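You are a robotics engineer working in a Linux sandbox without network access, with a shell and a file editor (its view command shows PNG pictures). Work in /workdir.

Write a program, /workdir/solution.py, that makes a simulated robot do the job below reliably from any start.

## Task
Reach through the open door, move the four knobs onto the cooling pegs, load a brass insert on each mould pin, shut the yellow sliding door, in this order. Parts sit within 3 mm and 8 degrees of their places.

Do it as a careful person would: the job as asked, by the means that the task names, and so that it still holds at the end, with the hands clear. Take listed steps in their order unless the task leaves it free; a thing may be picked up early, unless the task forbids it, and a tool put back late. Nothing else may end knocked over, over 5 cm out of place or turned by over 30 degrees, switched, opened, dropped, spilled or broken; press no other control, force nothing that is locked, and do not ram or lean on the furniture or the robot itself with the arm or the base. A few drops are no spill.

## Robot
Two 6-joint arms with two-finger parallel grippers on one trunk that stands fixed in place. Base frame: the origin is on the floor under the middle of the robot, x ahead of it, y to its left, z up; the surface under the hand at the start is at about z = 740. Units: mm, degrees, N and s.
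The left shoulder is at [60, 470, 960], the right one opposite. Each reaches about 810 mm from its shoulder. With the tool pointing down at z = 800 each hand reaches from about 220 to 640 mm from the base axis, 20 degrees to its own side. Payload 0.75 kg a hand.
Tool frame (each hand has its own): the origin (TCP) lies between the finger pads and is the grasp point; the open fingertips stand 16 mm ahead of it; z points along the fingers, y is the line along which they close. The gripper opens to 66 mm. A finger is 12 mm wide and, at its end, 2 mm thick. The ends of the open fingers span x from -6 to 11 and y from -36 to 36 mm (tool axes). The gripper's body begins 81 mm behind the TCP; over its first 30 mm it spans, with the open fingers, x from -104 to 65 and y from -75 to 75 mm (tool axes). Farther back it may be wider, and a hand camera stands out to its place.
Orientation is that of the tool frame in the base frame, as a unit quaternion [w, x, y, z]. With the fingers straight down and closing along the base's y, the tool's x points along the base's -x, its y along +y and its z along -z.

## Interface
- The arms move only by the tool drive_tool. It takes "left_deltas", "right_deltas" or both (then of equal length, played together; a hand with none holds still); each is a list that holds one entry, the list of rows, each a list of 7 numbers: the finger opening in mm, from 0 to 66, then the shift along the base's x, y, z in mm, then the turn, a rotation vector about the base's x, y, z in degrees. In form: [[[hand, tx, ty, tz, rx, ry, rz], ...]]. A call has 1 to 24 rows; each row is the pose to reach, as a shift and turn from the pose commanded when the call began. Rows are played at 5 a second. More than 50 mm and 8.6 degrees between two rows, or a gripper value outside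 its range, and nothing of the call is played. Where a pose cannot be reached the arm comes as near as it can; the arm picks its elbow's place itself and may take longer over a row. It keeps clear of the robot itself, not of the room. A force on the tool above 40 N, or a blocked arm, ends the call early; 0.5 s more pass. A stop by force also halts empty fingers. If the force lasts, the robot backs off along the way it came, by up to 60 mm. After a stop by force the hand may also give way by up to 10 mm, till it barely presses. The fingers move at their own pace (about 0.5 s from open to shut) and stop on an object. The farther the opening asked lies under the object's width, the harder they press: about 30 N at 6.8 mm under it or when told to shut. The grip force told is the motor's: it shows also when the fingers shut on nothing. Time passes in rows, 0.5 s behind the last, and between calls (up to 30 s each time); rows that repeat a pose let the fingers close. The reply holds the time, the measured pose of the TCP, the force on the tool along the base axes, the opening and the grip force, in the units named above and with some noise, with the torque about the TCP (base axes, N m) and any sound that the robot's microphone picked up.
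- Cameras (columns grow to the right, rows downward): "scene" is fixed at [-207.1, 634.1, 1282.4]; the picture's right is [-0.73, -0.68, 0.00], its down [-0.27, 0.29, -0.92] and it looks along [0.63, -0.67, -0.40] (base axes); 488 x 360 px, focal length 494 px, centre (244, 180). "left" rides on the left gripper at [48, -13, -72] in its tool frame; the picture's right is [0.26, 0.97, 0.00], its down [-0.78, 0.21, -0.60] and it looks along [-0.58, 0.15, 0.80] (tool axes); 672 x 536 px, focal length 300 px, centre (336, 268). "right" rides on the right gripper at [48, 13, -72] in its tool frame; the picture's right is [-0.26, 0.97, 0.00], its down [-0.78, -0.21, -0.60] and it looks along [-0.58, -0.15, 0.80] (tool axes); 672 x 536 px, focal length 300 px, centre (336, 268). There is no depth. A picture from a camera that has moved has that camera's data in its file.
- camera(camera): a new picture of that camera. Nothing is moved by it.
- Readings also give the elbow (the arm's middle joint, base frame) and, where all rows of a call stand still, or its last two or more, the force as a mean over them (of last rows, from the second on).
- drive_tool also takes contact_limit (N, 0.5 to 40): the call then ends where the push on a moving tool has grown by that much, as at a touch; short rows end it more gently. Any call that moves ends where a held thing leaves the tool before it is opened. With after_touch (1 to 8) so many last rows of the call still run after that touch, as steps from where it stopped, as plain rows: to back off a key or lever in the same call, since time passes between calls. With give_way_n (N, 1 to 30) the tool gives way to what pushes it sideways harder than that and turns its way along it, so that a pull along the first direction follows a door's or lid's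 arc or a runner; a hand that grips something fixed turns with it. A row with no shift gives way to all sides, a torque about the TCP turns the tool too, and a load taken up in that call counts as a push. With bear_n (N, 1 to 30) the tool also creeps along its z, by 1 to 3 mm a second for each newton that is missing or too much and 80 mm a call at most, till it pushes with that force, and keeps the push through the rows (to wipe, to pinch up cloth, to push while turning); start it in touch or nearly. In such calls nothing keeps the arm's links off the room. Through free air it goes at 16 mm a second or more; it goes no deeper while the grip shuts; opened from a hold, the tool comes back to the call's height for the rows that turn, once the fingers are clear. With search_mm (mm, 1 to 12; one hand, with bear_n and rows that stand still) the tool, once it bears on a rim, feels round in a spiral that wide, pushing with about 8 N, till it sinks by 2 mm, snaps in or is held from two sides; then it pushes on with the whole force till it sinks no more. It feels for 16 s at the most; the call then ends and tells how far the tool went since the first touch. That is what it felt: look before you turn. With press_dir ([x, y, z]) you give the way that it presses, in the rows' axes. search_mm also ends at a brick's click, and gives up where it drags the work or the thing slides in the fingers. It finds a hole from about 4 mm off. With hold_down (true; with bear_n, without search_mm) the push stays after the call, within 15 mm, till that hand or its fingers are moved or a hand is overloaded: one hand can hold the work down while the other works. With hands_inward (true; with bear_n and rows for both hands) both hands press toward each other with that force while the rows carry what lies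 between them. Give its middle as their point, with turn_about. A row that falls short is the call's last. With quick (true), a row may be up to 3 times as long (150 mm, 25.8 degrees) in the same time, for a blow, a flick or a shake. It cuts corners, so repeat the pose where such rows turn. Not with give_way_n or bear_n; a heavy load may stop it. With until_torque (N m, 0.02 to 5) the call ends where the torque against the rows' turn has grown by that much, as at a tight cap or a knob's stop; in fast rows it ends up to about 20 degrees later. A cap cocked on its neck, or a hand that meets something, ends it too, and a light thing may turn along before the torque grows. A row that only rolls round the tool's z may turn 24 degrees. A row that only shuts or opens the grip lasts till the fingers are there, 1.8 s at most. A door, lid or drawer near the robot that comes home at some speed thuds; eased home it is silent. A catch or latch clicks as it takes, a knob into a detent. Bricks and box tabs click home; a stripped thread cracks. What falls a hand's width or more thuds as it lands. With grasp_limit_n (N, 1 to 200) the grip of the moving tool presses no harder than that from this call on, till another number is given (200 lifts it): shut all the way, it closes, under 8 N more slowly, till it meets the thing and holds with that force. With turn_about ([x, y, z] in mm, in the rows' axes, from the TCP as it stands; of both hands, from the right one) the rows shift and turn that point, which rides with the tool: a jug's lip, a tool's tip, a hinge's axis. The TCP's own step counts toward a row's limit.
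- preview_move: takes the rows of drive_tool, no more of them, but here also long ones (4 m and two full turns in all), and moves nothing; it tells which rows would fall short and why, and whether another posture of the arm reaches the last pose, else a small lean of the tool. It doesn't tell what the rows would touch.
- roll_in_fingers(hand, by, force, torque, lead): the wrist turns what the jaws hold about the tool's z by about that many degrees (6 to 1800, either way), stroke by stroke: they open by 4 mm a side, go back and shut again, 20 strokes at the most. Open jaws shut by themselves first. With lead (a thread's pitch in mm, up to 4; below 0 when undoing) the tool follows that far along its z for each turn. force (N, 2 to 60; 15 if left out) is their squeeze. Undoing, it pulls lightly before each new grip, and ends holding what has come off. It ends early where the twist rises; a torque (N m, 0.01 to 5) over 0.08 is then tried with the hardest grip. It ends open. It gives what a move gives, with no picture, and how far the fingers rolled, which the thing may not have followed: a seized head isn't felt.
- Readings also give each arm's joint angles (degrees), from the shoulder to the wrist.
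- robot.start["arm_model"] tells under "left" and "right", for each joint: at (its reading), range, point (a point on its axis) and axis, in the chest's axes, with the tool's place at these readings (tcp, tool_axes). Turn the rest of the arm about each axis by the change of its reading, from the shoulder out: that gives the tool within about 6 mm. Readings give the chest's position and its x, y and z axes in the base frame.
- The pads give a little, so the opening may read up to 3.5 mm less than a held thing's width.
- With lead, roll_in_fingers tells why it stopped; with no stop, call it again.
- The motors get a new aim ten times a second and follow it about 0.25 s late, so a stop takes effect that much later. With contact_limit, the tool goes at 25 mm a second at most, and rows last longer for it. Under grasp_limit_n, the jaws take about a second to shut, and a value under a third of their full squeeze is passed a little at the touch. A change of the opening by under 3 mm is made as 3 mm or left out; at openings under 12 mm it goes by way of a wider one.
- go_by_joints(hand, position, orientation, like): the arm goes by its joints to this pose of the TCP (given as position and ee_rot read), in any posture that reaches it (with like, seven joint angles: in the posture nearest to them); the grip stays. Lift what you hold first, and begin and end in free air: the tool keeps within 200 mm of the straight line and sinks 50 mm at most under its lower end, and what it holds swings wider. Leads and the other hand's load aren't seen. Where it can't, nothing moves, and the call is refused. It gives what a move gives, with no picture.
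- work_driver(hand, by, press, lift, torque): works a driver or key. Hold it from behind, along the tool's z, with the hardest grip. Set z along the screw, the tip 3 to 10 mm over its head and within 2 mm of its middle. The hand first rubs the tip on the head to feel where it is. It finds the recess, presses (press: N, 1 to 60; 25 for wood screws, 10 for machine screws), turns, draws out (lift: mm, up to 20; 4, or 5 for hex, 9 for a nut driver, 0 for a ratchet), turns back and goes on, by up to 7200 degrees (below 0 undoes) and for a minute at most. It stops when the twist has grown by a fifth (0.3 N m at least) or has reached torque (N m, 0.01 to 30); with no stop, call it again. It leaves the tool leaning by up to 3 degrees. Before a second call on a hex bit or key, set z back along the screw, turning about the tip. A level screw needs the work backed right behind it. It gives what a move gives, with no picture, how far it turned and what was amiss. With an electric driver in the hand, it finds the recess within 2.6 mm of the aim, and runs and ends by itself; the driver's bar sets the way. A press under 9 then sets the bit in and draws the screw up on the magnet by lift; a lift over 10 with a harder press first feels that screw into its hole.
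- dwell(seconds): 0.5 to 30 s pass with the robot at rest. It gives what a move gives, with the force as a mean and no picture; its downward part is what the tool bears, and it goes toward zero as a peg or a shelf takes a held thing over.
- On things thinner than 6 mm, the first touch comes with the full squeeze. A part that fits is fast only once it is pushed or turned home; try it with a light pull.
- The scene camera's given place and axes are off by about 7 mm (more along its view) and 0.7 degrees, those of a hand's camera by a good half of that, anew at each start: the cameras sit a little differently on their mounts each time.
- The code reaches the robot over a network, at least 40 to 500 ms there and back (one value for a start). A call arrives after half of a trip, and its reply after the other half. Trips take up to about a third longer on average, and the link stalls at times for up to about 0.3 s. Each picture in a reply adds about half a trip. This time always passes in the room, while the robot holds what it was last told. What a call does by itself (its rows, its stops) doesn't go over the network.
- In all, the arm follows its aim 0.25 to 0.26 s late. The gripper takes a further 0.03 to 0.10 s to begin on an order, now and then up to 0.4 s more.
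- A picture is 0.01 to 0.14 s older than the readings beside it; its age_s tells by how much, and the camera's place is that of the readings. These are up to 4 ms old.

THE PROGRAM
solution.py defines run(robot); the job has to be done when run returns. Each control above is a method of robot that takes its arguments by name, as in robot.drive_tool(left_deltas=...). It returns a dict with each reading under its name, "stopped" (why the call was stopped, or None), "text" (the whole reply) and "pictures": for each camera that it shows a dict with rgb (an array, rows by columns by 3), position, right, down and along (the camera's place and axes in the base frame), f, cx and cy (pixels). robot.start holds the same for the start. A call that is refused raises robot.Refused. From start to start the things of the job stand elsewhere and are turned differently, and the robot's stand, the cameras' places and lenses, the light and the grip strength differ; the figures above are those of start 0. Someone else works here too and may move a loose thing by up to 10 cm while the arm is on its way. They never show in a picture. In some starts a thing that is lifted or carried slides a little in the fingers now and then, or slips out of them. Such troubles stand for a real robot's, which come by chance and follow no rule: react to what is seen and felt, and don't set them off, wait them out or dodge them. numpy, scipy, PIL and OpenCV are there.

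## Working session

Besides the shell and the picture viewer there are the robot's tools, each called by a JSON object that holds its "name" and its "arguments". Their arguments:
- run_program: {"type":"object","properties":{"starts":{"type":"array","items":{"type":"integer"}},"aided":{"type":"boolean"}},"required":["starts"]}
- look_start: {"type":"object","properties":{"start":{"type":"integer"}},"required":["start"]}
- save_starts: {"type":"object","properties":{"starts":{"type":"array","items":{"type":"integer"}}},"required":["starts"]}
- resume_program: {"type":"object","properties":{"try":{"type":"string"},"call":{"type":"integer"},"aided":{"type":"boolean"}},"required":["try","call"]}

Start 0 reads:
time_s: 0.0
left_position: [276.3, 85.9, 1060.9]
left_ee_rot: [-0.004, 0.001, 1.0, 0.008]
left_wrist_force: [0.1, -0.5, 0.3]
left_wrist_torque: [0.0, 0.0, -0.01]
left_finger_gap: 66.0
left_finger_force: 0.1
left_joint angles: [60.6, 17.3, 0.0, 66.6, 0.0, 97.1, 60.5]
left_elbow: [131.9, 343.0, 1228.9]
right_position: [261.3, -123.6, 1098.9]
right_ee_rot: [-0.003, -0.002, 1.0, -0.007]
right_wrist_force: [0.9, 0.1, 0.5]
right_wrist_torque: [0.02, 0.02, -0.01]
right_finger_gap: 66.0
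right_finger_force: 0.1
right_joint angles: [59.9, 9.5, 0.0, 70.4, -0.1, 101.0, 59.6]
right_elbow: [114.1, -375.9, 1245.9]
chest position: [0.0, 0.1, 960.0]
chest axes: [[1.0, 0.0, 0.0], [0.0, 1.0, 0.0], [0.0, 0.0, 1.0]]
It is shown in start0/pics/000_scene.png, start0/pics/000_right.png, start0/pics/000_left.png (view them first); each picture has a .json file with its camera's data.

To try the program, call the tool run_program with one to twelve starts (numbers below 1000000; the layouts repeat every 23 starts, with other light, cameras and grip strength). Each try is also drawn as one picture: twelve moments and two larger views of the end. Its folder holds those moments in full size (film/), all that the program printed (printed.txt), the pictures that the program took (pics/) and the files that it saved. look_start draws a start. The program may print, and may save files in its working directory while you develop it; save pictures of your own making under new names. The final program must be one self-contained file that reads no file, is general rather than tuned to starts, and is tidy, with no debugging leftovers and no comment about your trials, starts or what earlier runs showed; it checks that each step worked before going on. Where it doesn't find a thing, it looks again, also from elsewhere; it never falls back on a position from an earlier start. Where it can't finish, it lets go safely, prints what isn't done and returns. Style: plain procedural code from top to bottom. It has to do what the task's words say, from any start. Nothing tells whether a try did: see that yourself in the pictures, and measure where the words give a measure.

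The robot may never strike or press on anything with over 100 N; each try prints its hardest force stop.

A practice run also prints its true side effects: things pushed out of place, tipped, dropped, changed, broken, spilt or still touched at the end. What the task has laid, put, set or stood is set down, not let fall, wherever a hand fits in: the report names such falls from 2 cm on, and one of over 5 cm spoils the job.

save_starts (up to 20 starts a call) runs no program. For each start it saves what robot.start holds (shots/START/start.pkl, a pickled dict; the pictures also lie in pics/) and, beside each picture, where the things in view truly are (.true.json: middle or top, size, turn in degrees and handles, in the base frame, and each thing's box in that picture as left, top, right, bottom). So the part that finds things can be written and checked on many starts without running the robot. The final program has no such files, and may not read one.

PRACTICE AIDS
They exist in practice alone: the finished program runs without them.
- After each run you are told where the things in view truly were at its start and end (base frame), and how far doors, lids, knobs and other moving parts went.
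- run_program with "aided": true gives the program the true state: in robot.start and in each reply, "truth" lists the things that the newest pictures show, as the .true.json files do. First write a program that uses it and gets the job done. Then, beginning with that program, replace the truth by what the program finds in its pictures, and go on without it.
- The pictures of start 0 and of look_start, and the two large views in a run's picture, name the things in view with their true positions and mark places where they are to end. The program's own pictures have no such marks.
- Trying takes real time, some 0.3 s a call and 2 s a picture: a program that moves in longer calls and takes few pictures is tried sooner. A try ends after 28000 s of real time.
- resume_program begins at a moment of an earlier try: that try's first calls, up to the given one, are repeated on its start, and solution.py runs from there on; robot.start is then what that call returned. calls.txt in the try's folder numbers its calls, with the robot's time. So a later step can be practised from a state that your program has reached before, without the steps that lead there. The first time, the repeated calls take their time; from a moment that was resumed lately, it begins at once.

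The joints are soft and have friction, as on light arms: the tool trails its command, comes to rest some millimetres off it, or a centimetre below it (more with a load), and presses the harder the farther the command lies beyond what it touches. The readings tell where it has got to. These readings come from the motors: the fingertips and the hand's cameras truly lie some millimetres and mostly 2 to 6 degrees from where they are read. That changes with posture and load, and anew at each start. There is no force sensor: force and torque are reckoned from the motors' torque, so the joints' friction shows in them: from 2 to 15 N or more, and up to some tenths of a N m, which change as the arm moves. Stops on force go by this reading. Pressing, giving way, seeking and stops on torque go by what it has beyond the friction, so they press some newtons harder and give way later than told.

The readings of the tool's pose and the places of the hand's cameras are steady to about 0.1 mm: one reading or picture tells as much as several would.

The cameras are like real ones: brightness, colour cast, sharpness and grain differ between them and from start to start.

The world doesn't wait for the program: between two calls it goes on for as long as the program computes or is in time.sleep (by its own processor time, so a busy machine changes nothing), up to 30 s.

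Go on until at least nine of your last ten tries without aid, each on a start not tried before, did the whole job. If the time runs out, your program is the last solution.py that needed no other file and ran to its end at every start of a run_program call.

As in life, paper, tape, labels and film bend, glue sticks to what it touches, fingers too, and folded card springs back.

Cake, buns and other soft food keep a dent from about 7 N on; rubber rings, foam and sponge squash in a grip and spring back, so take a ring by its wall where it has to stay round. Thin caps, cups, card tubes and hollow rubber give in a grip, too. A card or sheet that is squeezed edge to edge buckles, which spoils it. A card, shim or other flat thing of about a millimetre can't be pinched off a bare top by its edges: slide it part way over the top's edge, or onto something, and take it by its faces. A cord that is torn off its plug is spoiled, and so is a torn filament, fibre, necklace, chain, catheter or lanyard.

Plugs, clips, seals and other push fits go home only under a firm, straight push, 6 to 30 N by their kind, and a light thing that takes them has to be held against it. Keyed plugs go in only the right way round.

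```bash
cd /workdir; ls -laR . | head -50; cat start0/pics/*.json; nproc; free -g; python3 -V
```

```text
.:
total 16
drwxr-xr-x  4 agent agent 4096 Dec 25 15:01 .
drwxr-xr-x 22 root  root  4096 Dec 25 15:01 ..
drwxr-xr-x  2 agent agent 4096 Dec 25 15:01 pics
drwxr-xr-x  3 agent agent 4096 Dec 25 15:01 start0

./pics:
total 8
drwxr-xr-x 2 agent agent 4096 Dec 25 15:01 .
drwxr-xr-x 4 agent agent 4096 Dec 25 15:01 ..

./start0:
total 12
drwxr-xr-x 3 agent agent 4096 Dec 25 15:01 .
drwxr-xr-x 4 agent agent 4096 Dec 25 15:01 ..
drwxr-xr-x 2 agent agent 4096 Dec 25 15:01 pics

./start0/pics:
total 1304
drwxr-xr-x 2 agent agent   4096 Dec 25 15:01 .
drwxr-xr-x 3 agent agent   4096 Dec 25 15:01 ..
-rw-r--r-- 1 agent agent    194 Jan  1  1970 000_left.json
-rw-r--r-- 1 agent agent 523304 Jan  1  1970 000_left.png
-rw-r--r-- 1 agent agent    198 Jan  1  1970 000_right.json
-rw-r--r-- 1 agent agent 487019 Jan  1  1970 000_right.png
-rw-r--r-- 1 agent agent    197 Jan  1  1970 000_scene.json
-rw-r--r-- 1 agent agent 299823 Jan  1  1970 000_scene.png
{"position": [227.9, 71.5, 1132.1], "right": [-0.256, 0.9665, 0.0172], "down": [0.7801, 0.1961, 0.5941], "along": [0.5708, 0.1655, -0.8042], "f": 300.1, "cx": 336.0, "cy": 268.0, "age_s": 0.096}{"position": [214.9, -110.3, 1170.8], "right": [0.2512, 0.9678, -0.0151], "down": [0.7796, -0.1931, 0.5957], "along": [0.5736, -0.1615, -0.803], "f": 300.1, "cx": 336.0, "cy": 268.0, "age_s": 0.103}{"position": [-207.1, 634.1, 1282.4], "right": [-0.7301, -0.6834, 0.0], "down": [-0.2733, 0.2919, -0.9166], "along": [0.6264, -0.6692, -0.3999], "f": 494.5, "cx": 244.0, "cy": 180.0, "age_s": 0.08}2
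               total        used        free      shared  buff/cache   available
Mem:               3           0           3           0           0           3
Swap:              0           0           0
Python 3.13.15
```

View /workdir/start0/pics/000_scene.png

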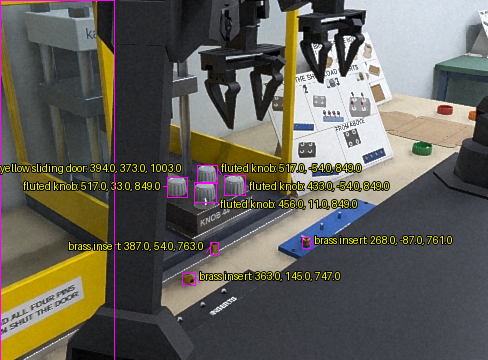

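View /workdir/start0/pics/000_left.png

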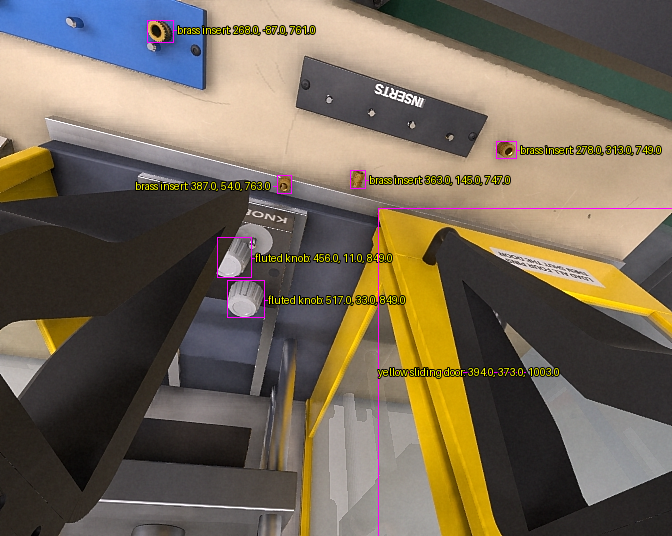

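View /workdir/start0/pics/000_right.png

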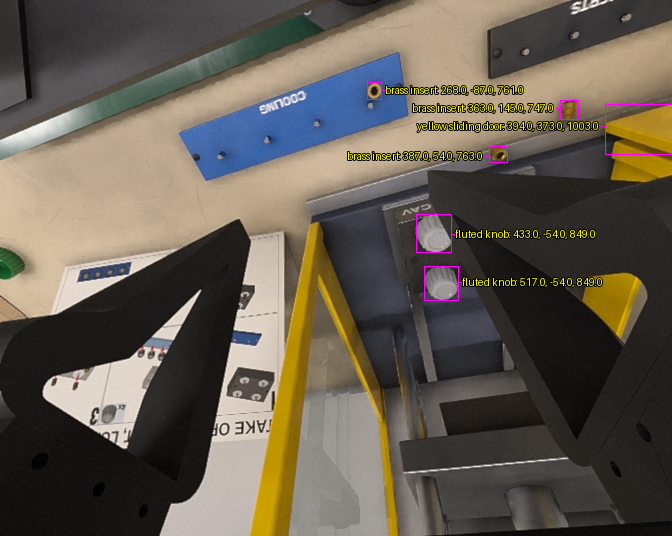

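{"name": "save_starts", "arguments": {"starts": [0,1,2,3,4,5,6,7,8,9,10,11,12,13,14,15,16,17,18,19]}}

```text
shots/0: start.pkl, pics/000_scene.true.json, pics/000_right.true.json, pics/000_left.true.json
shots/1: start.pkl, pics/000_scene.true.json, pics/000_right.true.json, pics/000_left.true.json
shots/2: start.pkl, pics/000_scene.true.json, pics/000_right.true.json, pics/000_left.true.json
shots/3: start.pkl, pics/000_scene.true.json, pics/000_right.true.json, pics/000_left.true.json
shots/4: start.pkl, pics/000_scene.true.json, pics/000_right.true.json, pics/000_left.true.json
shots/5: start.pkl, pics/000_scene.true.json, pics/000_right.true.json, pics/000_left.true.json
shots/6: start.pkl, pics/000_scene.true.json, pics/000_right.true.json, pics/000_left.true.json
shots/7: start.pkl, pics/000_scene.true.json, pics/000_right.true.json, pics/000_left.true.json
shots/8: start.pkl, pics/000_scene.true.json, pics/000_right.true.json, pics/000_left.true.json
shots/9: start.pkl, pics/000_scene.true.json, pics/000_right.true.json, pics/000_left.true.json
shots/10: start.pkl, pics/000_scene.true.json, pics/000_right.true.json, pics/000_left.true.json
shots/11: start.pkl, pics/000_scene.true.json, pics/000_right.true.json, pics/000_left.true.json
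shots/12: start.pkl, pics/000_scene.true.json, pics/000_right.true.json, pics/000_left.true.json
shots/13: start.pkl, pics/000_scene.true.json, pics/000_right.true.json, pics/000_left.true.json
shots/14: start.pkl, pics/000_scene.true.json, pics/000_right.true.json, pics/000_left.true.json
shots/15: start.pkl, pics/000_scene.true.json, pics/000_right.true.json, pics/000_left.true.json
shots/16: start.pkl, pics/000_scene.true.json, pics/000_right.true.json, pics/000_left.true.json
shots/17: start.pkl, pics/000_scene.true.json, pics/000_right.true.json, pics/000_left.true.json
shots/18: start.pkl, pics/000_scene.true.json, pics/000_right.true.json, pics/000_left.true.json
shots/19: start.pkl, pics/000_scene.true.json, pics/000_right.true.json, pics/000_left.true.json
```

{"name": "look_start", "arguments": {"start": 1}}

```text
time_s: 0.0
left_position: [336.1, 246.2, 1077.9]
left_ee_rot: [-0.006, 0.003, 1.0, 0.004]
left_wrist_force: [-0.5, 0.9, -0.5]
left_wrist_torque: [-0.03, -0.01, 0.0]
left_finger_gap: 66.0
left_finger_force: 0.1
left_joint angles: [39.0, -0.1, 0.0, 86.7, 0.1, 94.2, 38.7]
left_elbow: [106.1, 432.9, 1260.0]
right_position: [287.8, -29.0, 1062.9]
right_ee_rot: [-0.004, -0.003, 1.0, -0.008]
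right_wrist_force: [-0.7, 0.2, -0.2]
right_wrist_torque: [0.02, 0.0, -0.01]
right_finger_gap: 66.0
right_finger_force: 0.1
right_joint angles: [62.6, 32.5, 0.0, 41.7, 0.1, 106.8, 62.4]
right_elbow: [157.0, -281.9, 1180.9]
chest position: [0.1, 0.1, 959.8]
chest axes: [[1.0, 0.0004, 0.0], [-0.0004, 1.0, 0.0], [0.0, 0.0, 1.0]]
pictures: runs/002_start1/pics/000_scene.png, runs/002_start1/pics/000_right.png, runs/002_start1/pics/000_left.png
```

```bash
cd /workdir; ls shots/0 shots/0/pics; cat shots/0/pics/000_scene.true.json; echo; cat shots/1/pics/000_left.true.json; python3 -c "
import pickle
d=pickle.load(open('shots/0/start.pkl','rb'))
for k,v in d.items():
    if k!='pictures': print(k,':',v)
print(d['pictures'].keys(), d['pictures']['left'].keys())
"
```

```text
shots/0:
pics
start.pkl

shots/0/pics:
000_left.json
000_left.png
000_left.true.json
000_right.json
000_right.png
000_right.true.json
000_scene.json
000_scene.png
000_scene.true.json
{"time_s": 0.0, "things": [{"name": "fluted knob", "centre": [456.0, 11.0, 849.0], "size": [44.0, 41.0, 28.0], "yaw": -88.0, "tilt": 0, "foot_top_z": [835.0, 863.0], "box": [194, 182, 216, 202]}, {"name": "brass insert", "centre": [387.0, 54.0, 763.0], "size": [16.0, 16.0, 18.0], "yaw": 32.0, "tilt": 0, "foot_top_z": [754.0, 772.0], "box": [210, 242, 218, 254]}, {"name": "fluted knob", "centre": [433.0, -54.0, 849.0], "size": [44.0, 41.0, 28.0], "yaw": -90.0, "tilt": 0, "foot_top_z": [835.0, 863.0], "box": [224, 175, 245, 195]}, {"name": "brass insert", "centre": [278.0, 313.0, 749.0], "size": [16.0, 16.0, 18.0], "yaw": 17.0, "tilt": 0, "foot_top_z": [740.0, 758.0]}, {"name": "fluted knob", "centre": [517.0, 33.0, 849.0], "size": [44.0, 41.0, 28.0], "yaw": -90.0, "tilt": 0, "foot_top_z": [835.0, 863.0], "box": [167, 177, 187,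 197]}, {"name": "brass insert", "centre": [363.0, 145.0, 747.0], "size": [16.0, 16.0, 18.0], "yaw": -91.0, "tilt": 90, "foot_top_z": [737.0, 758.0], "box": [182, 273, 195, 285]}, {"name": "fluted knob", "centre": [517.0, -54.0, 849.0], "size": [44.0, 41.0, 28.0], "yaw": -90.0, "tilt": 0, "foot_top_z": [835.0, 863.0], "box": [197, 165, 217, 183]}, {"name": "brass insert", "centre": [268.0, -87.0, 761.0], "size": [16.0, 16.0, 18.0], "yaw": -102.0, "tilt": 0, "foot_top_z": [752.0, 770.0], "box": [302, 237, 310, 248]}, {"name": "yellow sliding door", "centre": [394.0, 373.0, 1003.0], "handles": [[349.0, 225.0, 930.0]], "moves": "slides", "axis": [0.0, 1.0, 0.0], "now": 395.0, "shut_open": [0.0, 395.0], "box": [0, 0, 114, 360]}]}
{"time_s": 0.0, "things": [{"name": "fluted knob", "centre": [433.0, 134.0, 849.0], "size": [44.0, 41.0, 28.0], "yaw": -90.0, "tilt": 0, "foot_top_z": [835.0, 863.0], "box": [212, 175, 254, 212]}, {"name": "brass insert", "centre": [319.0, 289.0, 749.0], "size": [16.0, 16.0, 18.0], "yaw": 60.0, "tilt": 0, "foot_top_z": [740.0, 758.0], "box": [384, 101, 399, 118]}, {"name": "fluted knob", "centre": [439.0, 72.0, 849.0], "size": [44.0, 41.0, 28.0], "yaw": -88.0, "tilt": 0, "foot_top_z": [835.0, 863.0], "box": [150, 167, 199, 199]}, {"name": "brass insert", "centre": [282.0, 216.0, 761.0], "size": [16.0, 16.0, 18.0], "yaw": -149.0, "tilt": 0, "foot_top_z": [752.0, 770.0], "box": [331, 47, 346, 65]}, {"name": "fluted knob", "centre": [517.0, 134.0, 849.0], "size": [44.0, 41.0, 28.0], "yaw": -90.0, "tilt": 0, "foot_top_z": [835.0, 863.0], "box": [217, 241, 250, 278]}, {"name": "brass insert", "centre": [350.0, 374.0, 749.0], "size": [16.0, 16.0, 18.0], "yaw": 70.0, "tilt": 0, "foot_top_z": [740.0, 758.0], "box": [439, 145, 455, 161]}, {"name": "fluted knob",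 "centre": [517.0, 47.0, 849.0], "size": [44.0, 41.0, 28.0], "yaw": -90.0, "tilt": 0, "foot_top_z": [835.0, 863.0]}, {"name": "brass insert", "centre": [271.0, 307.0, 761.0], "size": [16.0, 16.0, 18.0], "yaw": 175.0, "tilt": 0, "foot_top_z": [752.0, 770.0], "box": [414, 58, 432, 76]}, {"name": "yellow sliding door", "centre": [394.0, 473.0, 1003.0], "handles": [[349.0, 325.0, 930.0]], "moves": "slides", "axis": [0.0, 1.0, 0.0], "now": 395.0, "shut_open": [0.0, 395.0], "box": [369, 166, 672, 536]}]}stopped : None
text : time_s: 0.0
left_position: [276.3, 85.9, 1060.9]
left_ee_rot: [-0.004, 0.001, 1.0, 0.008]
left_wrist_force: [0.1, -0.5, 0.3]
left_wrist_torque: [0.0, 0.0, -0.01]
left_finger_gap: 66.0
left_finger_force: 0.1
left_joint angles: [60.6, 17.3, 0.0, 66.6, 0.0, 97.1, 60.5]
left_elbow: [131.9, 343.0, 1228.9]
right_position: [261.3, -123.6, 1098.9]
right_ee_rot: [-0.003, -0.002, 1.0, -0.007]
right_wrist_force: [0.9, 0.1, 0.5]
right_wrist_torque: [0.02, 0.02, -0.01]
right_finger_gap: 66.0
right_finger_force: 0.1
right_joint angles: [59.9, 9.5, 0.0, 70.4, -0.1, 101.0, 59.6]
right_elbow: [114.1, -375.9, 1245.9]
chest position: [0.0, 0.1, 960.0]
chest axes: [[1.0, 0.0, 0.0], [0.0, 1.0, 0.0], [0.0, 0.0, 1.0]]
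time_s : 0.0
left_position : [276.3, 85.9, 1060.9]
left_ee_rot : [-0.004, 0.001, 1.0, 0.008]
left_wrist_force : [0.1, -0.5, 0.3]
left_wrist_torque : [0.0, 0.0, -0.01]
left_finger_gap : 66.0
left_finger_force : 0.1
left_joint angles : [60.6, 17.3, 0.0, 66.6, 0.0, 97.1, 60.5]
left_elbow : [131.9, 343.0, 1228.9]
right_position : [261.3, -123.6, 1098.9]
right_ee_rot : [-0.003, -0.002, 1.0, -0.007]
right_wrist_force : [0.9, 0.1, 0.5]
right_wrist_torque : [0.02, 0.02, -0.01]
right_finger_gap : 66.0
right_finger_force : 0.1
right_joint angles : [59.9, 9.5, 0.0, 70.4, -0.1, 101.0, 59.6]
right_elbow : [114.1, -375.9, 1245.9]
chest position : [0.0, 0.1, 960.0]
chest axes : [[1.0, 0.0, 0.0], [0.0, 1.0, 0.0], [0.0, 0.0, 1.0]]
arm_model : {'left': {'at': [60.63, 17.31, 0.0, 66.58, -0.01, 97.15, 60.48], 'range': [[-175.0, 175.0], [-104.0, 70.0], [0.0, 0.0], [2.0, 178.0], [-175.0, 175.0], [-105.0, 126.0], [-175.0, 175.0]], 'point': [[60.0, 470.0, -48.0], [60.0, 470.0, 0.0], [60.0, 470.0, 0.0], [131.7, 342.6, 268.7], [229.2, 169.3, 289.9], [278.0, 82.7, 300.6], [277.0, 84.4, 195.8]], 'axis': [[0.0, 0.0, -1.0], [0.8715, 0.4904, 0.0], [0.0, 0.0, 0.0], [0.8715, 0.4904, 0.0], [-0.4876, 0.8665, -0.1063], [0.8715, 0.4904, 0.0002], [0.0088, -0.016, 0.9998]], 'slides': [False, False, False, False, False, False, False], 'tcp': [276.3, 85.9, 100.9], 'tool_axes': [[-1.0, 0.0017, 0.008], [0.0019, 0.9999, 0.016], [-0.008, 0.016, -0.9998]]}, 'right': {'at': [59.87, 9.52, 0.0, 70.38, -0.09, 100.97, 59.65], 'range': [[-175.0, 175.0], [-104.0, 70.0], [0.0, 0.0], [2.0, 178.0], [-175.0, 175.0], [-105.0, 126.0], [-175.0, 175.0]], 'point': [[60.0, -470.0, -48.1], [60.0, -470.0, 0.0], [60.0, -470.0, 0.0], [114.4, -376.3, 286.0], [213.2, -206.0, 321.1], [262.6, -120.8, 338.6], [262.0, -122.3, 233.9]], 'axis':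 [[0.0, 0.0, 1.0], [-0.8649, 0.5019, 0.0], [0.0, 0.0, 0.0], [-0.8649, 0.5019, 0.0], [0.4941, 0.8515, 0.1753], [-0.8648, 0.5022, -0.0016], [-0.0063, -0.014, -0.9999]], 'slides': [False, False, False, False, False, False, False], 'tcp': [261.4, -123.6, 138.9], 'tool_axes': [[-1.0, -0.0029, 0.0055], [-0.0029, 0.9999, -0.014], [-0.0055, -0.014, -0.9999]]}}
dict_keys(['scene', 'right', 'left']) dict_keys(['position', 'right', 'down', 'along', 'f', 'cx', 'cy', 'age_s', 'rgb'])
```

View /workdir/runs/002_start1/pics/000_scene.png

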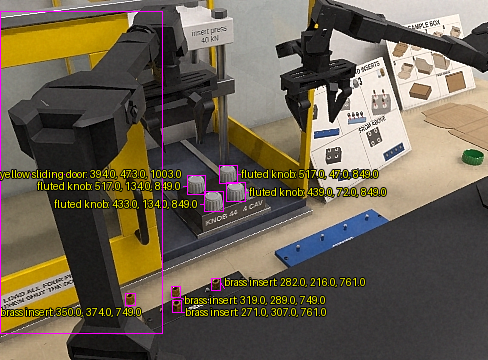

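View /workdir/runs/002_start1/pics/000_left.png

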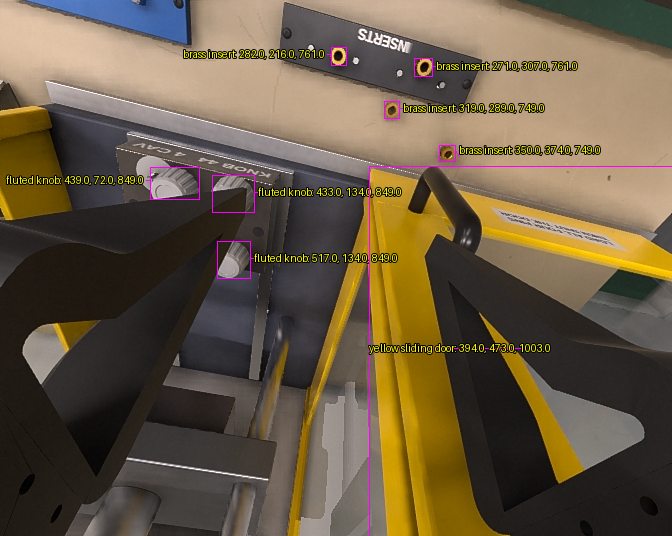

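View /workdir/runs/002_start1/pics/000_right.png

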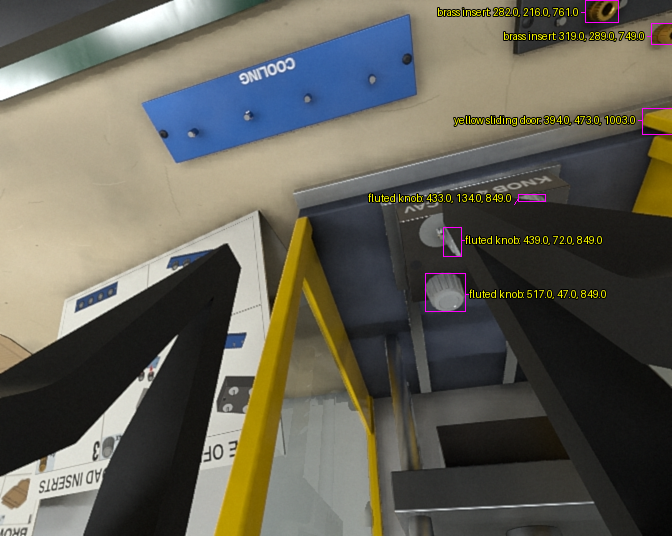

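{"name": "save_starts", "arguments": {"starts": [20,21,22,23,24,25,26,27,28,29,30,31,32,33,34,35,36,37,38,39]}}

```text
shots/20: start.pkl, pics/000_scene.true.json, pics/000_right.true.json, pics/000_left.true.json
shots/21: start.pkl, pics/000_scene.true.json, pics/000_right.true.json, pics/000_left.true.json
shots/22: start.pkl, pics/000_scene.true.json, pics/000_right.true.json, pics/000_left.true.json
shots/23: start.pkl, pics/000_scene.true.json, pics/000_right.true.json, pics/000_left.true.json
shots/24: start.pkl, pics/000_scene.true.json, pics/000_right.true.json, pics/000_left.true.json
shots/25: start.pkl, pics/000_scene.true.json, pics/000_right.true.json, pics/000_left.true.json
shots/26: start.pkl, pics/000_scene.true.json, pics/000_right.true.json, pics/000_left.true.json
shots/27: start.pkl, pics/000_scene.true.json, pics/000_right.true.json, pics/000_left.true.json
shots/28: start.pkl, pics/000_scene.true.json, pics/000_right.true.json, pics/000_left.true.json
shots/29: start.pkl, pics/000_scene.true.json, pics/000_right.true.json, pics/000_left.true.json
shots/30: start.pkl, pics/000_scene.true.json, pics/000_right.true.json, pics/000_left.true.json
shots/31: start.pkl, pics/000_scene.true.json, pics/000_right.true.json, pics/000_left.true.json
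shots/32: start.pkl, pics/000_scene.true.json, pics/000_right.true.json, pics/000_left.true.json
shots/33: start.pkl, pics/000_scene.true.json, pics/000_right.true.json, pics/000_left.true.json
shots/34: start.pkl, pics/000_scene.true.json, pics/000_right.true.json, pics/000_left.true.json
shots/35: start.pkl, pics/000_scene.true.json, pics/000_right.true.json, pics/000_left.true.json
shots/36: start.pkl, pics/000_scene.true.json, pics/000_right.true.json, pics/000_left.true.json
shots/37: start.pkl, pics/000_scene.true.json, pics/000_right.true.json, pics/000_left.true.json
shots/38: start.pkl, pics/000_scene.true.json, pics/000_right.true.json, pics/000_left.true.json
shots/39: start.pkl, pics/000_scene.true.json, pics/000_right.true.json, pics/000_left.true.json
```

```bash
cd /workdir; cat > tab.py <<'E'
import json,pickle,sys
for s in range(int(sys.argv[1]),int(sys.argv[2])):
    d=pickle.load(open(f'shots/{s}/start.pkl','rb'))
    th={}
    for c in ['scene','left','right']:
        for t in json.load(open(f'shots/{s}/pics/000_{c}.true.json'))['things']:
            th[(t['name'],tuple(t['centre']))]=t
    print('==',s,d['left_position'],d['right_position'],d['chest position'],d['arm_model']['left']['point'][1], d['pictures']['scene']['position'])
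    for n in ['fluted knob','brass insert','yellow sliding door']:
        print('  ',n[:6],' '.join(f"{[int(x) for x in t['centre']]}{'T%d'%t['tilt'] if t.get('tilt') else ''}{t.get('handles','')}{t.get('now','')}{t.get('axis','')}" for k,t in sorted(th.items()) if k[0]==n))
    for k in th:
        if k[0] not in ['fluted knob','brass insert','yellow sliding door']: print('   other',th[k])
E
python3 tab.py 0 20
```

```text
== 0 [276.3, 85.9, 1060.9] [261.3, -123.6, 1098.9] [0.0, 0.1, 960.0] [60.0, 470.0, 0.0] [-207.1  634.1 1282.4]
   fluted [433, -54, 849] [456, 11, 849] [517, -54, 849] [517, 33, 849]
   brass  [268, -87, 761] [278, 313, 749] [363, 145, 747]T90 [387, 54, 763]
   yellow [394, 373, 1003][[349.0, 225.0, 930.0]]395.0[0.0, 1.0, 0.0]
== 1 [336.1, 246.2, 1077.9] [287.8, -29.0, 1062.9] [0.1, 0.1, 959.8] [60.0, 470.0, 0.0] [-341.   535.6 1446.3]
   fluted [433, 134, 849] [439, 72, 849] [517, 47, 849] [517, 134, 849]
   brass  [271, 307, 761] [282, 216, 761] [319, 289, 749] [350, 374, 749]
   yellow [394, 473, 1003][[349.0, 325.0, 930.0]]395.0[0.0, 1.0, 0.0]
== 2 [305.6, 177.6, 1034.3] [338.4, -101.7, 1033.3] [0.0, -0.1, 959.9] [60.0, 470.0, 0.0] [-975.5 -951.4 1651.3]
   fluted [433, -3, 849] [433, 84, 849] [497, 20, 849] [517, 84, 849]
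   brass  [315, 331, 749] [358, 244, 747]T90 [368, 327, 749] [394, 126, 763]
   yellow [394, 423, 1003][[349.0, 275.0, 930.0]]395.0[0.0, 1.0, 0.0]
== 3 [351.0, 48.1, 1032.1] [350.4, -229.0, 1029.7] [0.2, 0.1, 959.8] [60.0, 470.0, 0.0] [-489.   724.2 1431.4]
   fluted [433, -154, 849] [446, -89, 849] [517, -154, 849] [517, -67, 849]
   brass  [276, -130, 749] [326, 4, 749] [327, 87, 749] [374, 75, 749]
   yellow [394, 273, 1003][[349.0, 125.0, 930.0]]395.0[0.0, 1.0, 0.0]
   other {'name': 'leaflet', 'centre': [494.0, -571.0, 873.0], 'size': [420.0, 193.0, 265.0], 'yaw': -83.0, 'tilt': 0, 'foot_top_z': [740.0, 1005.0], 'box': [0, 181, 295, 508]}
== 4 [283.8, 54.8, 1130.6] [284.5, -210.1, 1149.3] [0.0, 0.1, 959.9] [60.0, 470.0, 0.0] [  -51.  -1021.2  1299.9]
   fluted [483, -153, 849] [509, -71, 849] [567, -153, 849] [567, -66, 849]
   brass  [305, 216, 749] [308, 83, 761] [388, -146, 749] [406, 36, 749]
   yellow [444, 273, 1003][[399.0, 125.0, 930.0]]395.0[0.0, 1.0, 0.0]
== 5 [349.1, 49.9, 1032.7] [286.3, -208.3, 1133.7] [-0.1, 0.0, 959.9] [60.0, 470.0, 0.0] [-303.6  462.8 1173.9]
   fluted [483, -153, 849] [483, -66, 849] [549, -85, 849] [567, -153, 849]
   brass  [310, 208, 749] [325, -71, 749] [363, -13, 747]T90
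   yellow [444, 273, 1003][[399.0, 125.0, 930.0]]395.0[0.0, 1.0, 0.0]
== 6 [274.0, 91.6, 1071.8] [264.0, -116.8, 1081.4] [-0.0, 0.1, 960.0] [60.0, 470.0, 0.0] [-699.8 -813.5 1429.7]
   fluted [433, -54, 849] [458, 14, 849] [517, -54, 849] [517, 33, 849]
   brass  [327, 183, 749] [346, 59, 749] [348, 149, 749]T180 [355, 304, 749]
   yellow [394, 373, 1003][[349.0, 225.0, 930.0]]395.0[0.0, 1.0, 0.0]
== 7 [340.1, 91.8, 1032.9] [302.7, -183.2, 1062.7] [-0.0, -0.2, 959.8] [60.0, 470.0, 0.0] [-228.9  598.  1206.2]
   fluted [433, -104, 849] [451, -43, 849] [517, -104, 849] [517, -17, 849]
   brass  [324, 37, 749] [340, -134, 749] [392, 111, 763]
   yellow [394, 323, 1003][[349.0, 175.0, 930.0]]395.0[0.0, 1.0, 0.0]
== 8 [273.3, 95.3, 1075.9] [333.6, -117.3, 1033.3] [0.2, 0.0, 960.0] [60.0, 470.0, 0.0] [ -69.8  699.2 1291. ]
   fluted [433, -54, 849] [452, 8, 849] [517, -54, 849] [517, 33, 849]
   brass  [316, 250, 749] [335, 55, 749] [355, 91, 749] [359, 152, 749]
   yellow [394, 373, 1003][[349.0, 225.0, 930.0]]395.0[0.0, 1.0, 0.0]
   other {'name': 'leaflet', 'centre': [434.0, -506.0, 873.0], 'size': [420.0, 193.0, 265.0], 'yaw': -97.0, 'tilt': 0, 'foot_top_z': [740.0, 1005.0], 'box': [0, 184, 254, 484]}
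== 9 [333.9, 116.3, 1033.6] [275.1, -86.9, 1079.6] [0.1, -0.1, 960.0] [60.0, 470.0, 0.0] [-375.   515.4 1298.7]
   fluted [433, -54, 849] [455, 20, 849] [517, -54, 849] [517, 33, 849]
   brass  [261, 317, 749] [338, -73, 749] [375, -23, 749] [394, -120, 763]
   yellow [394, 373, 1003][[349.0, 225.0, 930.0]]395.0[0.0, 1.0, 0.0]
== 10 [279.5, 78.1, 1092.8] [318.5, -151.7, 1057.5] [-0.1, 0.0, 959.9] [60.0, 470.0, 0.0] [-125.4   37.4 1508.2]
   fluted [433, -104, 849] [433, -17, 849] [495, -78, 849] [517, -17, 849]
   brass  [281, -63, 749] [341, -119, 749]
   yellow [394, 323, 1003][[349.0, 175.0, 930.0]]395.0[0.0, 1.0, 0.0]
== 11 [294.9, 196.4, 1098.6] [284.2, -48.7, 1071.4] [0.0, 0.1, 959.9] [60.0, 470.0, 0.0] [-165.9 -821.1 1338.7]
   fluted [433, 133, 849] [449, 67, 849] [517, 46, 849] [517, 133, 849]
   brass  [261, 417, 749] [324, 37, 749] [340, 396, 749] [366, 243, 749]
   yellow [394, 473, 1003][[349.0, 325.0, 930.0]]395.0[0.0, 1.0, 0.0]
== 12 [261.9, 123.1, 1101.4] [316.9, -158.5, 1034.1] [0.1, -0.1, 959.8] [60.0, 470.0, 0.0] [-245.8  633.9 1214.1]
   fluted [433, -54, 849] [433, 33, 849] [493, 13, 849] [517, -54, 849]
   brass  [287, -34, 749] [322, 100, 749] [350, 40, 749] [352, 160, 747]T90
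   yellow [394, 373, 1003][[349.0, 225.0, 930.0]]395.0[0.0, 1.0, 0.0]
   other {'name': 'leaflet', 'centre': [488.0, -478.0, 873.0], 'size': [420.0, 193.0, 265.0], 'yaw': -88.0, 'tilt': 0, 'foot_top_z': [740.0, 1005.0], 'box': [3, 212, 296, 504]}
== 13 [269.2, 108.1, 1096.5] [265.2, -116.0, 1095.5] [-0.0, -0.0, 960.1] [60.0, 470.0, 0.0] [-132.8  744.6 1857.7]
   fluted [433, 33, 849] [459, -35, 849] [517, -54, 849] [517, 33, 849]
   brass  [277, 24, 749] [280, 304, 749] [321, 117, 749] [351, 301, 749]
   yellow [394, 373, 1003][[349.0, 225.0, 930.0]]395.0[0.0, 1.0, 0.0]
== 14 [294.4, 195.0, 1073.1] [345.3, -74.5, 1033.1] [0.1, -0.1, 960.0] [60.0, 470.0, 0.0] [   77.6 -1015.6  1137. ]
   fluted [433, -4, 849] [433, 83, 849] [493, 74, 849] [517, -4, 849]
   brass  [272, 79, 749] [331, 24, 749] [361, 145, 749] [368, 347, 749]
   yellow [394, 423, 1003][[349.0, 275.0, 930.0]]395.0[0.0, 1.0, 0.0]
   other {'name': 'leaflet', 'centre': [510.0, -425.0, 873.0], 'size': [420.0, 193.0, 265.0], 'yaw': -87.0, 'tilt': 0, 'foot_top_z': [740.0, 1005.0], 'box': [12, 214, 300, 498]}
== 15 [315.2, 157.8, 1076.2] [312.1, -164.8, 1071.3] [-0.1, -0.0, 960.0] [60.0, 470.0, 0.0] [-156.  -935.1 1243.2]
   fluted [433, -54, 849] [455, 9, 849] [517, -54, 849] [517, 33, 849]
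   brass  [320, 296, 749] [325, 82, 749] [349, -78, 749] [396, 2, 763]
   yellow [394, 373, 1003][[349.0, 225.0, 930.0]]395.0[0.0, 1.0, 0.0]
   other {'name': 'leaflet', 'centre': [493.0, -462.0, 873.0], 'size': [420.0, 193.0, 265.0], 'yaw': -82.0, 'tilt': 0, 'foot_top_z': [740.0, 1005.0], 'box': [3, 150, 320, 449]}
== 16 [278.3, 80.4, 1058.1] [290.8, -201.9, 1058.8] [0.0, 0.0, 959.8] [60.0, 470.0, 0.0] [   58.8 -1109.3  1177.6]
   fluted [433, -104, 849] [456, -39, 849] [517, -104, 849] [517, -17, 849]
   brass  [264, -23, 749] [266, 260, 749] [313, 257, 749] [367, 96, 749]
   yellow [394, 323, 1003][[349.0, 175.0, 930.0]]395.0[0.0, 1.0, 0.0]
== 17 [272.1, 97.9, 1082.8] [316.6, -156.6, 1034.0] [-0.0, 0.0, 960.0] [60.0, 470.0, 0.0] [-328.9  520.3 1316.1]
   fluted [433, -54, 849] [458, 8, 849] [517, -54, 849] [517, 33, 849]
   brass  [301, -32, 747]T90 [350, -60, 749] [398, 130, 763]
   yellow [394, 373, 1003][[349.0, 225.0, 930.0]]395.0[0.0, 1.0, 0.0]
   other {'name': 'leaflet', 'centre': [526.0, -446.0, 873.0], 'size': [420.0, 193.0, 265.0], 'yaw': -90.0, 'tilt': 0, 'foot_top_z': [740.0, 1005.0], 'box': [0, 226, 327, 521]}
== 18 [271.9, 99.7, 1101.1] [273.8, -92.6, 1072.2] [-0.1, 0.0, 960.0] [60.0, 470.0, 0.0] [-121.8   29.4 1508.9]
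   fluted [433, -54, 849] [453, 13, 849] [517, -54, 849] [517, 33, 849]
   brass  [316, 80, 749] [343, 298, 749] [355, 153, 749] [394, 92, 763]
   yellow [394, 373, 1003][[349.0, 225.0, 930.0]]395.0[0.0, 1.0, 0.0]
== 19 [307.1, 177.0, 1128.8] [280.6, -68.7, 1054.0] [-0.1, 0.2, 960.0] [60.0, 470.0, 0.0] [-337.7 1554.3 2329. ]
   fluted [433, -4, 849] [439, 59, 849] [517, -4, 849] [517, 83, 849]
   brass  [293, 290, 761] [311, 199, 749] [321, 18, 749] [336, -35, 749]
   yellow [394, 423, 1003][[349.0, 275.0, 930.0]]395.0[0.0, 1.0, 0.0]
   other {'name': 'leaflet', 'centre': [395.0, -432.0, 873.0], 'size': [420.0, 193.0, 265.0], 'yaw': -101.0, 'tilt': 0, 'foot_top_z': [740.0, 1005.0], 'box': [0, 163, 277, 426]}
```

```bash
cd /workdir; python3 tab.py 20 40 | grep -v other; python3 -c "
from PIL import Image
ims=[Image.open(f'shots/{s}/pics/000_scene.png') for s in range(2,14)]
print([i.size for i in ims])
W=Image.new('RGB',(488*3,360*4))
for i,m in enumerate(ims): W.paste(m,(488*(i%3),360*(i//3)))
W.save('pics/m1.png')
"
```

```text
== 20 [280.8, 71.9, 1127.2] [319.6, -268.9, 1104.9] [0.1, -0.1, 960.1] [60.0, 470.0, 0.0] [   20.4 -1101.   1115.3]
   fluted [483, -154, 849] [509, -72, 849] [567, -154, 849] [567, -67, 849]
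   brass  [292, 203, 749] [333, 20, 761] [410, 149, 749] [447, 25, 763]
   yellow [444, 273, 1003][[399.0, 125.0, 930.0]]395.0[0.0, 1.0, 0.0]
== 21 [318.7, 152.7, 1033.7] [324.5, -140.2, 1033.5] [-0.1, -0.1, 960.1] [60.0, 470.0, 0.0] [-126.    29.8 1501.9]
   fluted [433, -54, 849] [452, 15, 849] [517, -54, 849] [517, 33, 849]
   brass  [284, 321, 749] [330, 296, 749] [357, -76, 749]
   yellow [394, 373, 1003][[349.0, 225.0, 930.0]]395.0[0.0, 1.0, 0.0]
== 22 [336.3, 245.8, 1034.6] [342.8, -77.6, 1032.6] [-0.0, -0.1, 960.0] [60.0, 470.0, 0.0] [-115.9   12.7 1512.5]
   fluted [433, 46, 849] [455, 110, 849] [517, 46, 849] [517, 133, 849]
   brass  [276, 409, 749] [354, 375, 749] [387, 187, 763] [394, 78, 763]
   yellow [394, 473, 1003][[349.0, 325.0, 930.0]]395.0[0.0, 1.0, 0.0]
== 23 [276.2, 86.2, 1090.9] [325.0, -138.3, 1033.6] [-0.1, -0.0, 960.0] [60.0, 470.0, 0.0] [-293.5 -685.3 1485.2]
   fluted [433, -54, 849] [456, 11, 849] [517, -54, 849] [517, 33, 849]
   brass  [268, -87, 761] [278, 313, 749] [363, 145, 747]T90 [387, 54, 763]
   yellow [394, 373, 1003][[349.0, 225.0, 930.0]]395.0[0.0, 1.0, 0.0]
== 24 [346.4, 232.0, 1034.4] [280.1, -75.7, 1094.6] [0.0, -0.0, 960.1] [60.0, 470.0, 0.0] [ -391.9 -1516.9  1527.5]
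   fluted [433, 134, 849] [439, 72, 849] [517, 134, 849]
   brass  [271, 307, 761] [282, 216, 761] [319, 289, 749] [350, 374, 749]
   yellow [394, 473, 1003][[349.0, 325.0, 930.0]]395.0[0.0, 1.0, 0.0]
== 25 [307.8, 171.0, 1075.8] [276.9, -83.1, 1091.2] [-0.1, 0.1, 960.1] [60.0, 470.0, 0.0] [-391.4 -582.6 1357.2]
   fluted [433, -4, 849] [433, 83, 849] [497, 19, 849] [517, 83, 849]
   brass  [315, 331, 749] [358, 244, 747]T90 [368, 327, 749] [394, 125, 763]
   yellow [394, 423, 1003][[349.0, 275.0, 930.0]]395.0[0.0, 1.0, 0.0]
== 26 [285.6, 51.8, 1113.9] [324.8, -263.0, 1059.6] [-0.1, -0.1, 960.1] [60.0, 470.0, 0.0] [-424.2  533.7 1768.1]
   fluted [433, -154, 849] [446, -89, 849] [517, -154, 849] [517, -67, 849]
   brass  [276, -130, 749] [326, 4, 749] [327, 87, 749] [374, 75, 749]
   yellow [394, 273, 1003][[349.0, 125.0, 930.0]]395.0[0.0, 1.0, 0.0]
== 27 [277.1, 79.8, 1033.0] [352.4, -273.1, 1091.4] [0.3, -0.0, 960.0] [60.0, 470.0, 0.0] [  -55.  -1064.8  1156.4]
   fluted [483, -153, 849] [509, -71, 849] [567, -153, 849] [567, -66, 849]
   brass  [305, 216, 749] [308, 83, 761] [388, -146, 749] [406, 36, 749]
   yellow [444, 273, 1003][[399.0, 125.0, 930.0]]395.0[0.0, 1.0, 0.0]
== 28 [351.7, 43.6, 1032.5] [307.7, -173.8, 1054.6] [0.3, -0.0, 960.2] [60.0, 470.0, 0.0] [-129.4  598.9 1169.1]
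   fluted [483, -154, 849] [483, -67, 849] [549, -85, 849] [567, -154, 849]
   brass  [310, 208, 749] [325, -71, 749] [363, -13, 747]T90
   yellow [444, 273, 1003][[399.0, 125.0, 930.0]]395.0[0.0, 1.0, 0.0]
== 29 [274.8, 93.9, 1066.5] [308.3, -171.5, 1076.6] [-0.0, -0.2, 960.1] [60.0, 470.0, 0.0] [-391.4 -573.9 1439.2]
   fluted [433, -54, 849] [458, 14, 849] [517, -54, 849] [517, 33, 849]
   brass  [327, 183, 749] [346, 59, 749] [348, 149, 749]T180 [355, 304, 749]
   yellow [394, 373, 1003][[349.0, 225.0, 930.0]]395.0[0.0, 1.0, 0.0]
== 30 [271.2, 101.3, 1087.0] [355.7, -218.7, 1034.4] [0.1, -0.0, 959.9] [60.0, 470.0, 0.0] [   52.1 -1060.2  1311.4]
   fluted [433, -104, 849] [451, -43, 849] [517, -104, 849] [517, -17, 849]
   brass  [324, 37, 749] [340, -134, 749] [392, 111, 763]
   yellow [394, 323, 1003][[349.0, 175.0, 930.0]]395.0[0.0, 1.0, 0.0]
== 31 [327.7, 133.4, 1034.2] [324.5, -139.9, 1033.8] [-0.1, -0.1, 960.2] [60.0, 470.0, 0.0] [-368.2 -788.  1205.5]
   fluted [433, -54, 849] [452, 8, 849] [517, -54, 849] [517, 33, 849]
   brass  [316, 250, 749] [335, 55, 749] [355, 91, 749] [359, 152, 749]
   yellow [394, 373, 1003][[349.0, 225.0, 930.0]]395.0[0.0, 1.0, 0.0]
== 32 [254.3, 138.4, 1100.6] [325.7, -136.5, 1033.7] [-0.0, -0.1, 959.9] [60.0, 470.0, 0.0] [-431.9  451.6 1294.1]
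   fluted [433, -54, 849] [455, 20, 849] [517, -54, 849] [517, 33, 849]
   brass  [261, 317, 749] [338, -73, 749] [375, -23, 749] [394, -120, 763]
   yellow [394, 373, 1003][[349.0, 225.0, 930.0]]395.0[0.0, 1.0, 0.0]
== 33 [345.3, 75.9, 1032.6] [320.9, -146.8, 1061.0] [0.0, 0.0, 960.1] [60.0, 470.0, 0.0] [-126.3   33.  1503.4]
   fluted [433, -104, 849] [433, -17, 849] [495, -78, 849] [517, -17, 849]
   brass  [281, -63, 749] [341, -119, 749]
   yellow [394, 323, 1003][[349.0, 175.0, 930.0]]395.0[0.0, 1.0, 0.0]
== 34 [335.9, 246.8, 1081.6] [347.8, -67.2, 1032.7] [0.1, -0.1, 960.2] [60.0, 470.0, 0.0] [-238.1  539.1 1562.8]
   fluted [433, 133, 849] [449, 67, 849] [517, 46, 849] [517, 133, 849]
   brass  [261, 417, 749] [324, 37, 749] [340, 396, 749] [366, 243, 749]
   yellow [394, 473, 1003][[349.0, 325.0, 930.0]]395.0[0.0, 1.0, 0.0]
== 35 [317.1, 154.5, 1070.1] [274.1, -90.2, 1067.0] [0.1, -0.0, 960.1] [60.0, 470.0, 0.0] [-252.3  592.4 1305.7]
   fluted [433, -54, 849] [433, 33, 849] [493, 13, 849] [517, -54, 849]
   brass  [287, -34, 749] [322, 100, 749] [350, 40, 749] [352, 160, 747]T90
   yellow [394, 373, 1003][[349.0, 225.0, 930.0]]395.0[0.0, 1.0, 0.0]
== 36 [333.7, 117.6, 1033.2] [328.9, -126.8, 1034.1] [-0.0, -0.0, 960.0] [60.0, 470.0, 0.0] [-189.3 -870.  1330.6]
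   fluted [433, 33, 849] [459, -35, 849] [517, -54, 849] [517, 33, 849]
   brass  [277, 24, 749] [280, 304, 749] [321, 117, 749] [351, 301, 749]
   yellow [394, 373, 1003][[349.0, 225.0, 930.0]]395.0[0.0, 1.0, 0.0]
== 37 [296.4, 192.4, 1086.0] [277.1, -83.3, 1082.4] [-0.0, -0.1, 960.0] [60.0, 470.0, 0.0] [-266.2  508.8 1496.3]
   fluted [433, -4, 849] [433, 83, 849] [493, 74, 849] [517, -4, 849]
   brass  [272, 79, 749] [331, 24, 749] [361, 145, 749] [368, 347, 749]
   yellow [394, 423, 1003][[349.0, 275.0, 930.0]]395.0[0.0, 1.0, 0.0]
== 38 [260.3, 126.0, 1096.0] [327.4, -132.5, 1033.8] [-0.0, -0.1, 960.1] [60.0, 470.0, 0.0] [-390.7  432.  1348.2]
   fluted [433, -54, 849] [455, 9, 849] [517, -54, 849] [517, 33, 849]
   brass  [320, 296, 749] [325, 82, 749] [349, -78, 749] [396, 2, 763]
   yellow [394, 373, 1003][[349.0, 225.0, 930.0]]395.0[0.0, 1.0, 0.0]
== 39 [276.9, 83.2, 1069.9] [307.8, -173.3, 1057.8] [-0.1, 0.1, 960.1] [60.0, 470.0, 0.0] [-7.0000e-01 -1.0513e+03  1.3064e+03]
   fluted [433, -104, 849] [456, -39, 849] [517, -104, 849] [517, -17, 849]
   brass  [264, -23, 749] [266, 260, 749] [313, 257, 749] [367, 96, 749]
   yellow [394, 323, 1003][[349.0, 175.0, 930.0]]395.0[0.0, 1.0, 0.0]
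[(488, 360), (488, 360), (488, 360), (488, 360), (488, 360), (488, 360), (488, 360), (488, 360), (488, 360), (488, 360), (488, 360), (488, 360)]
```

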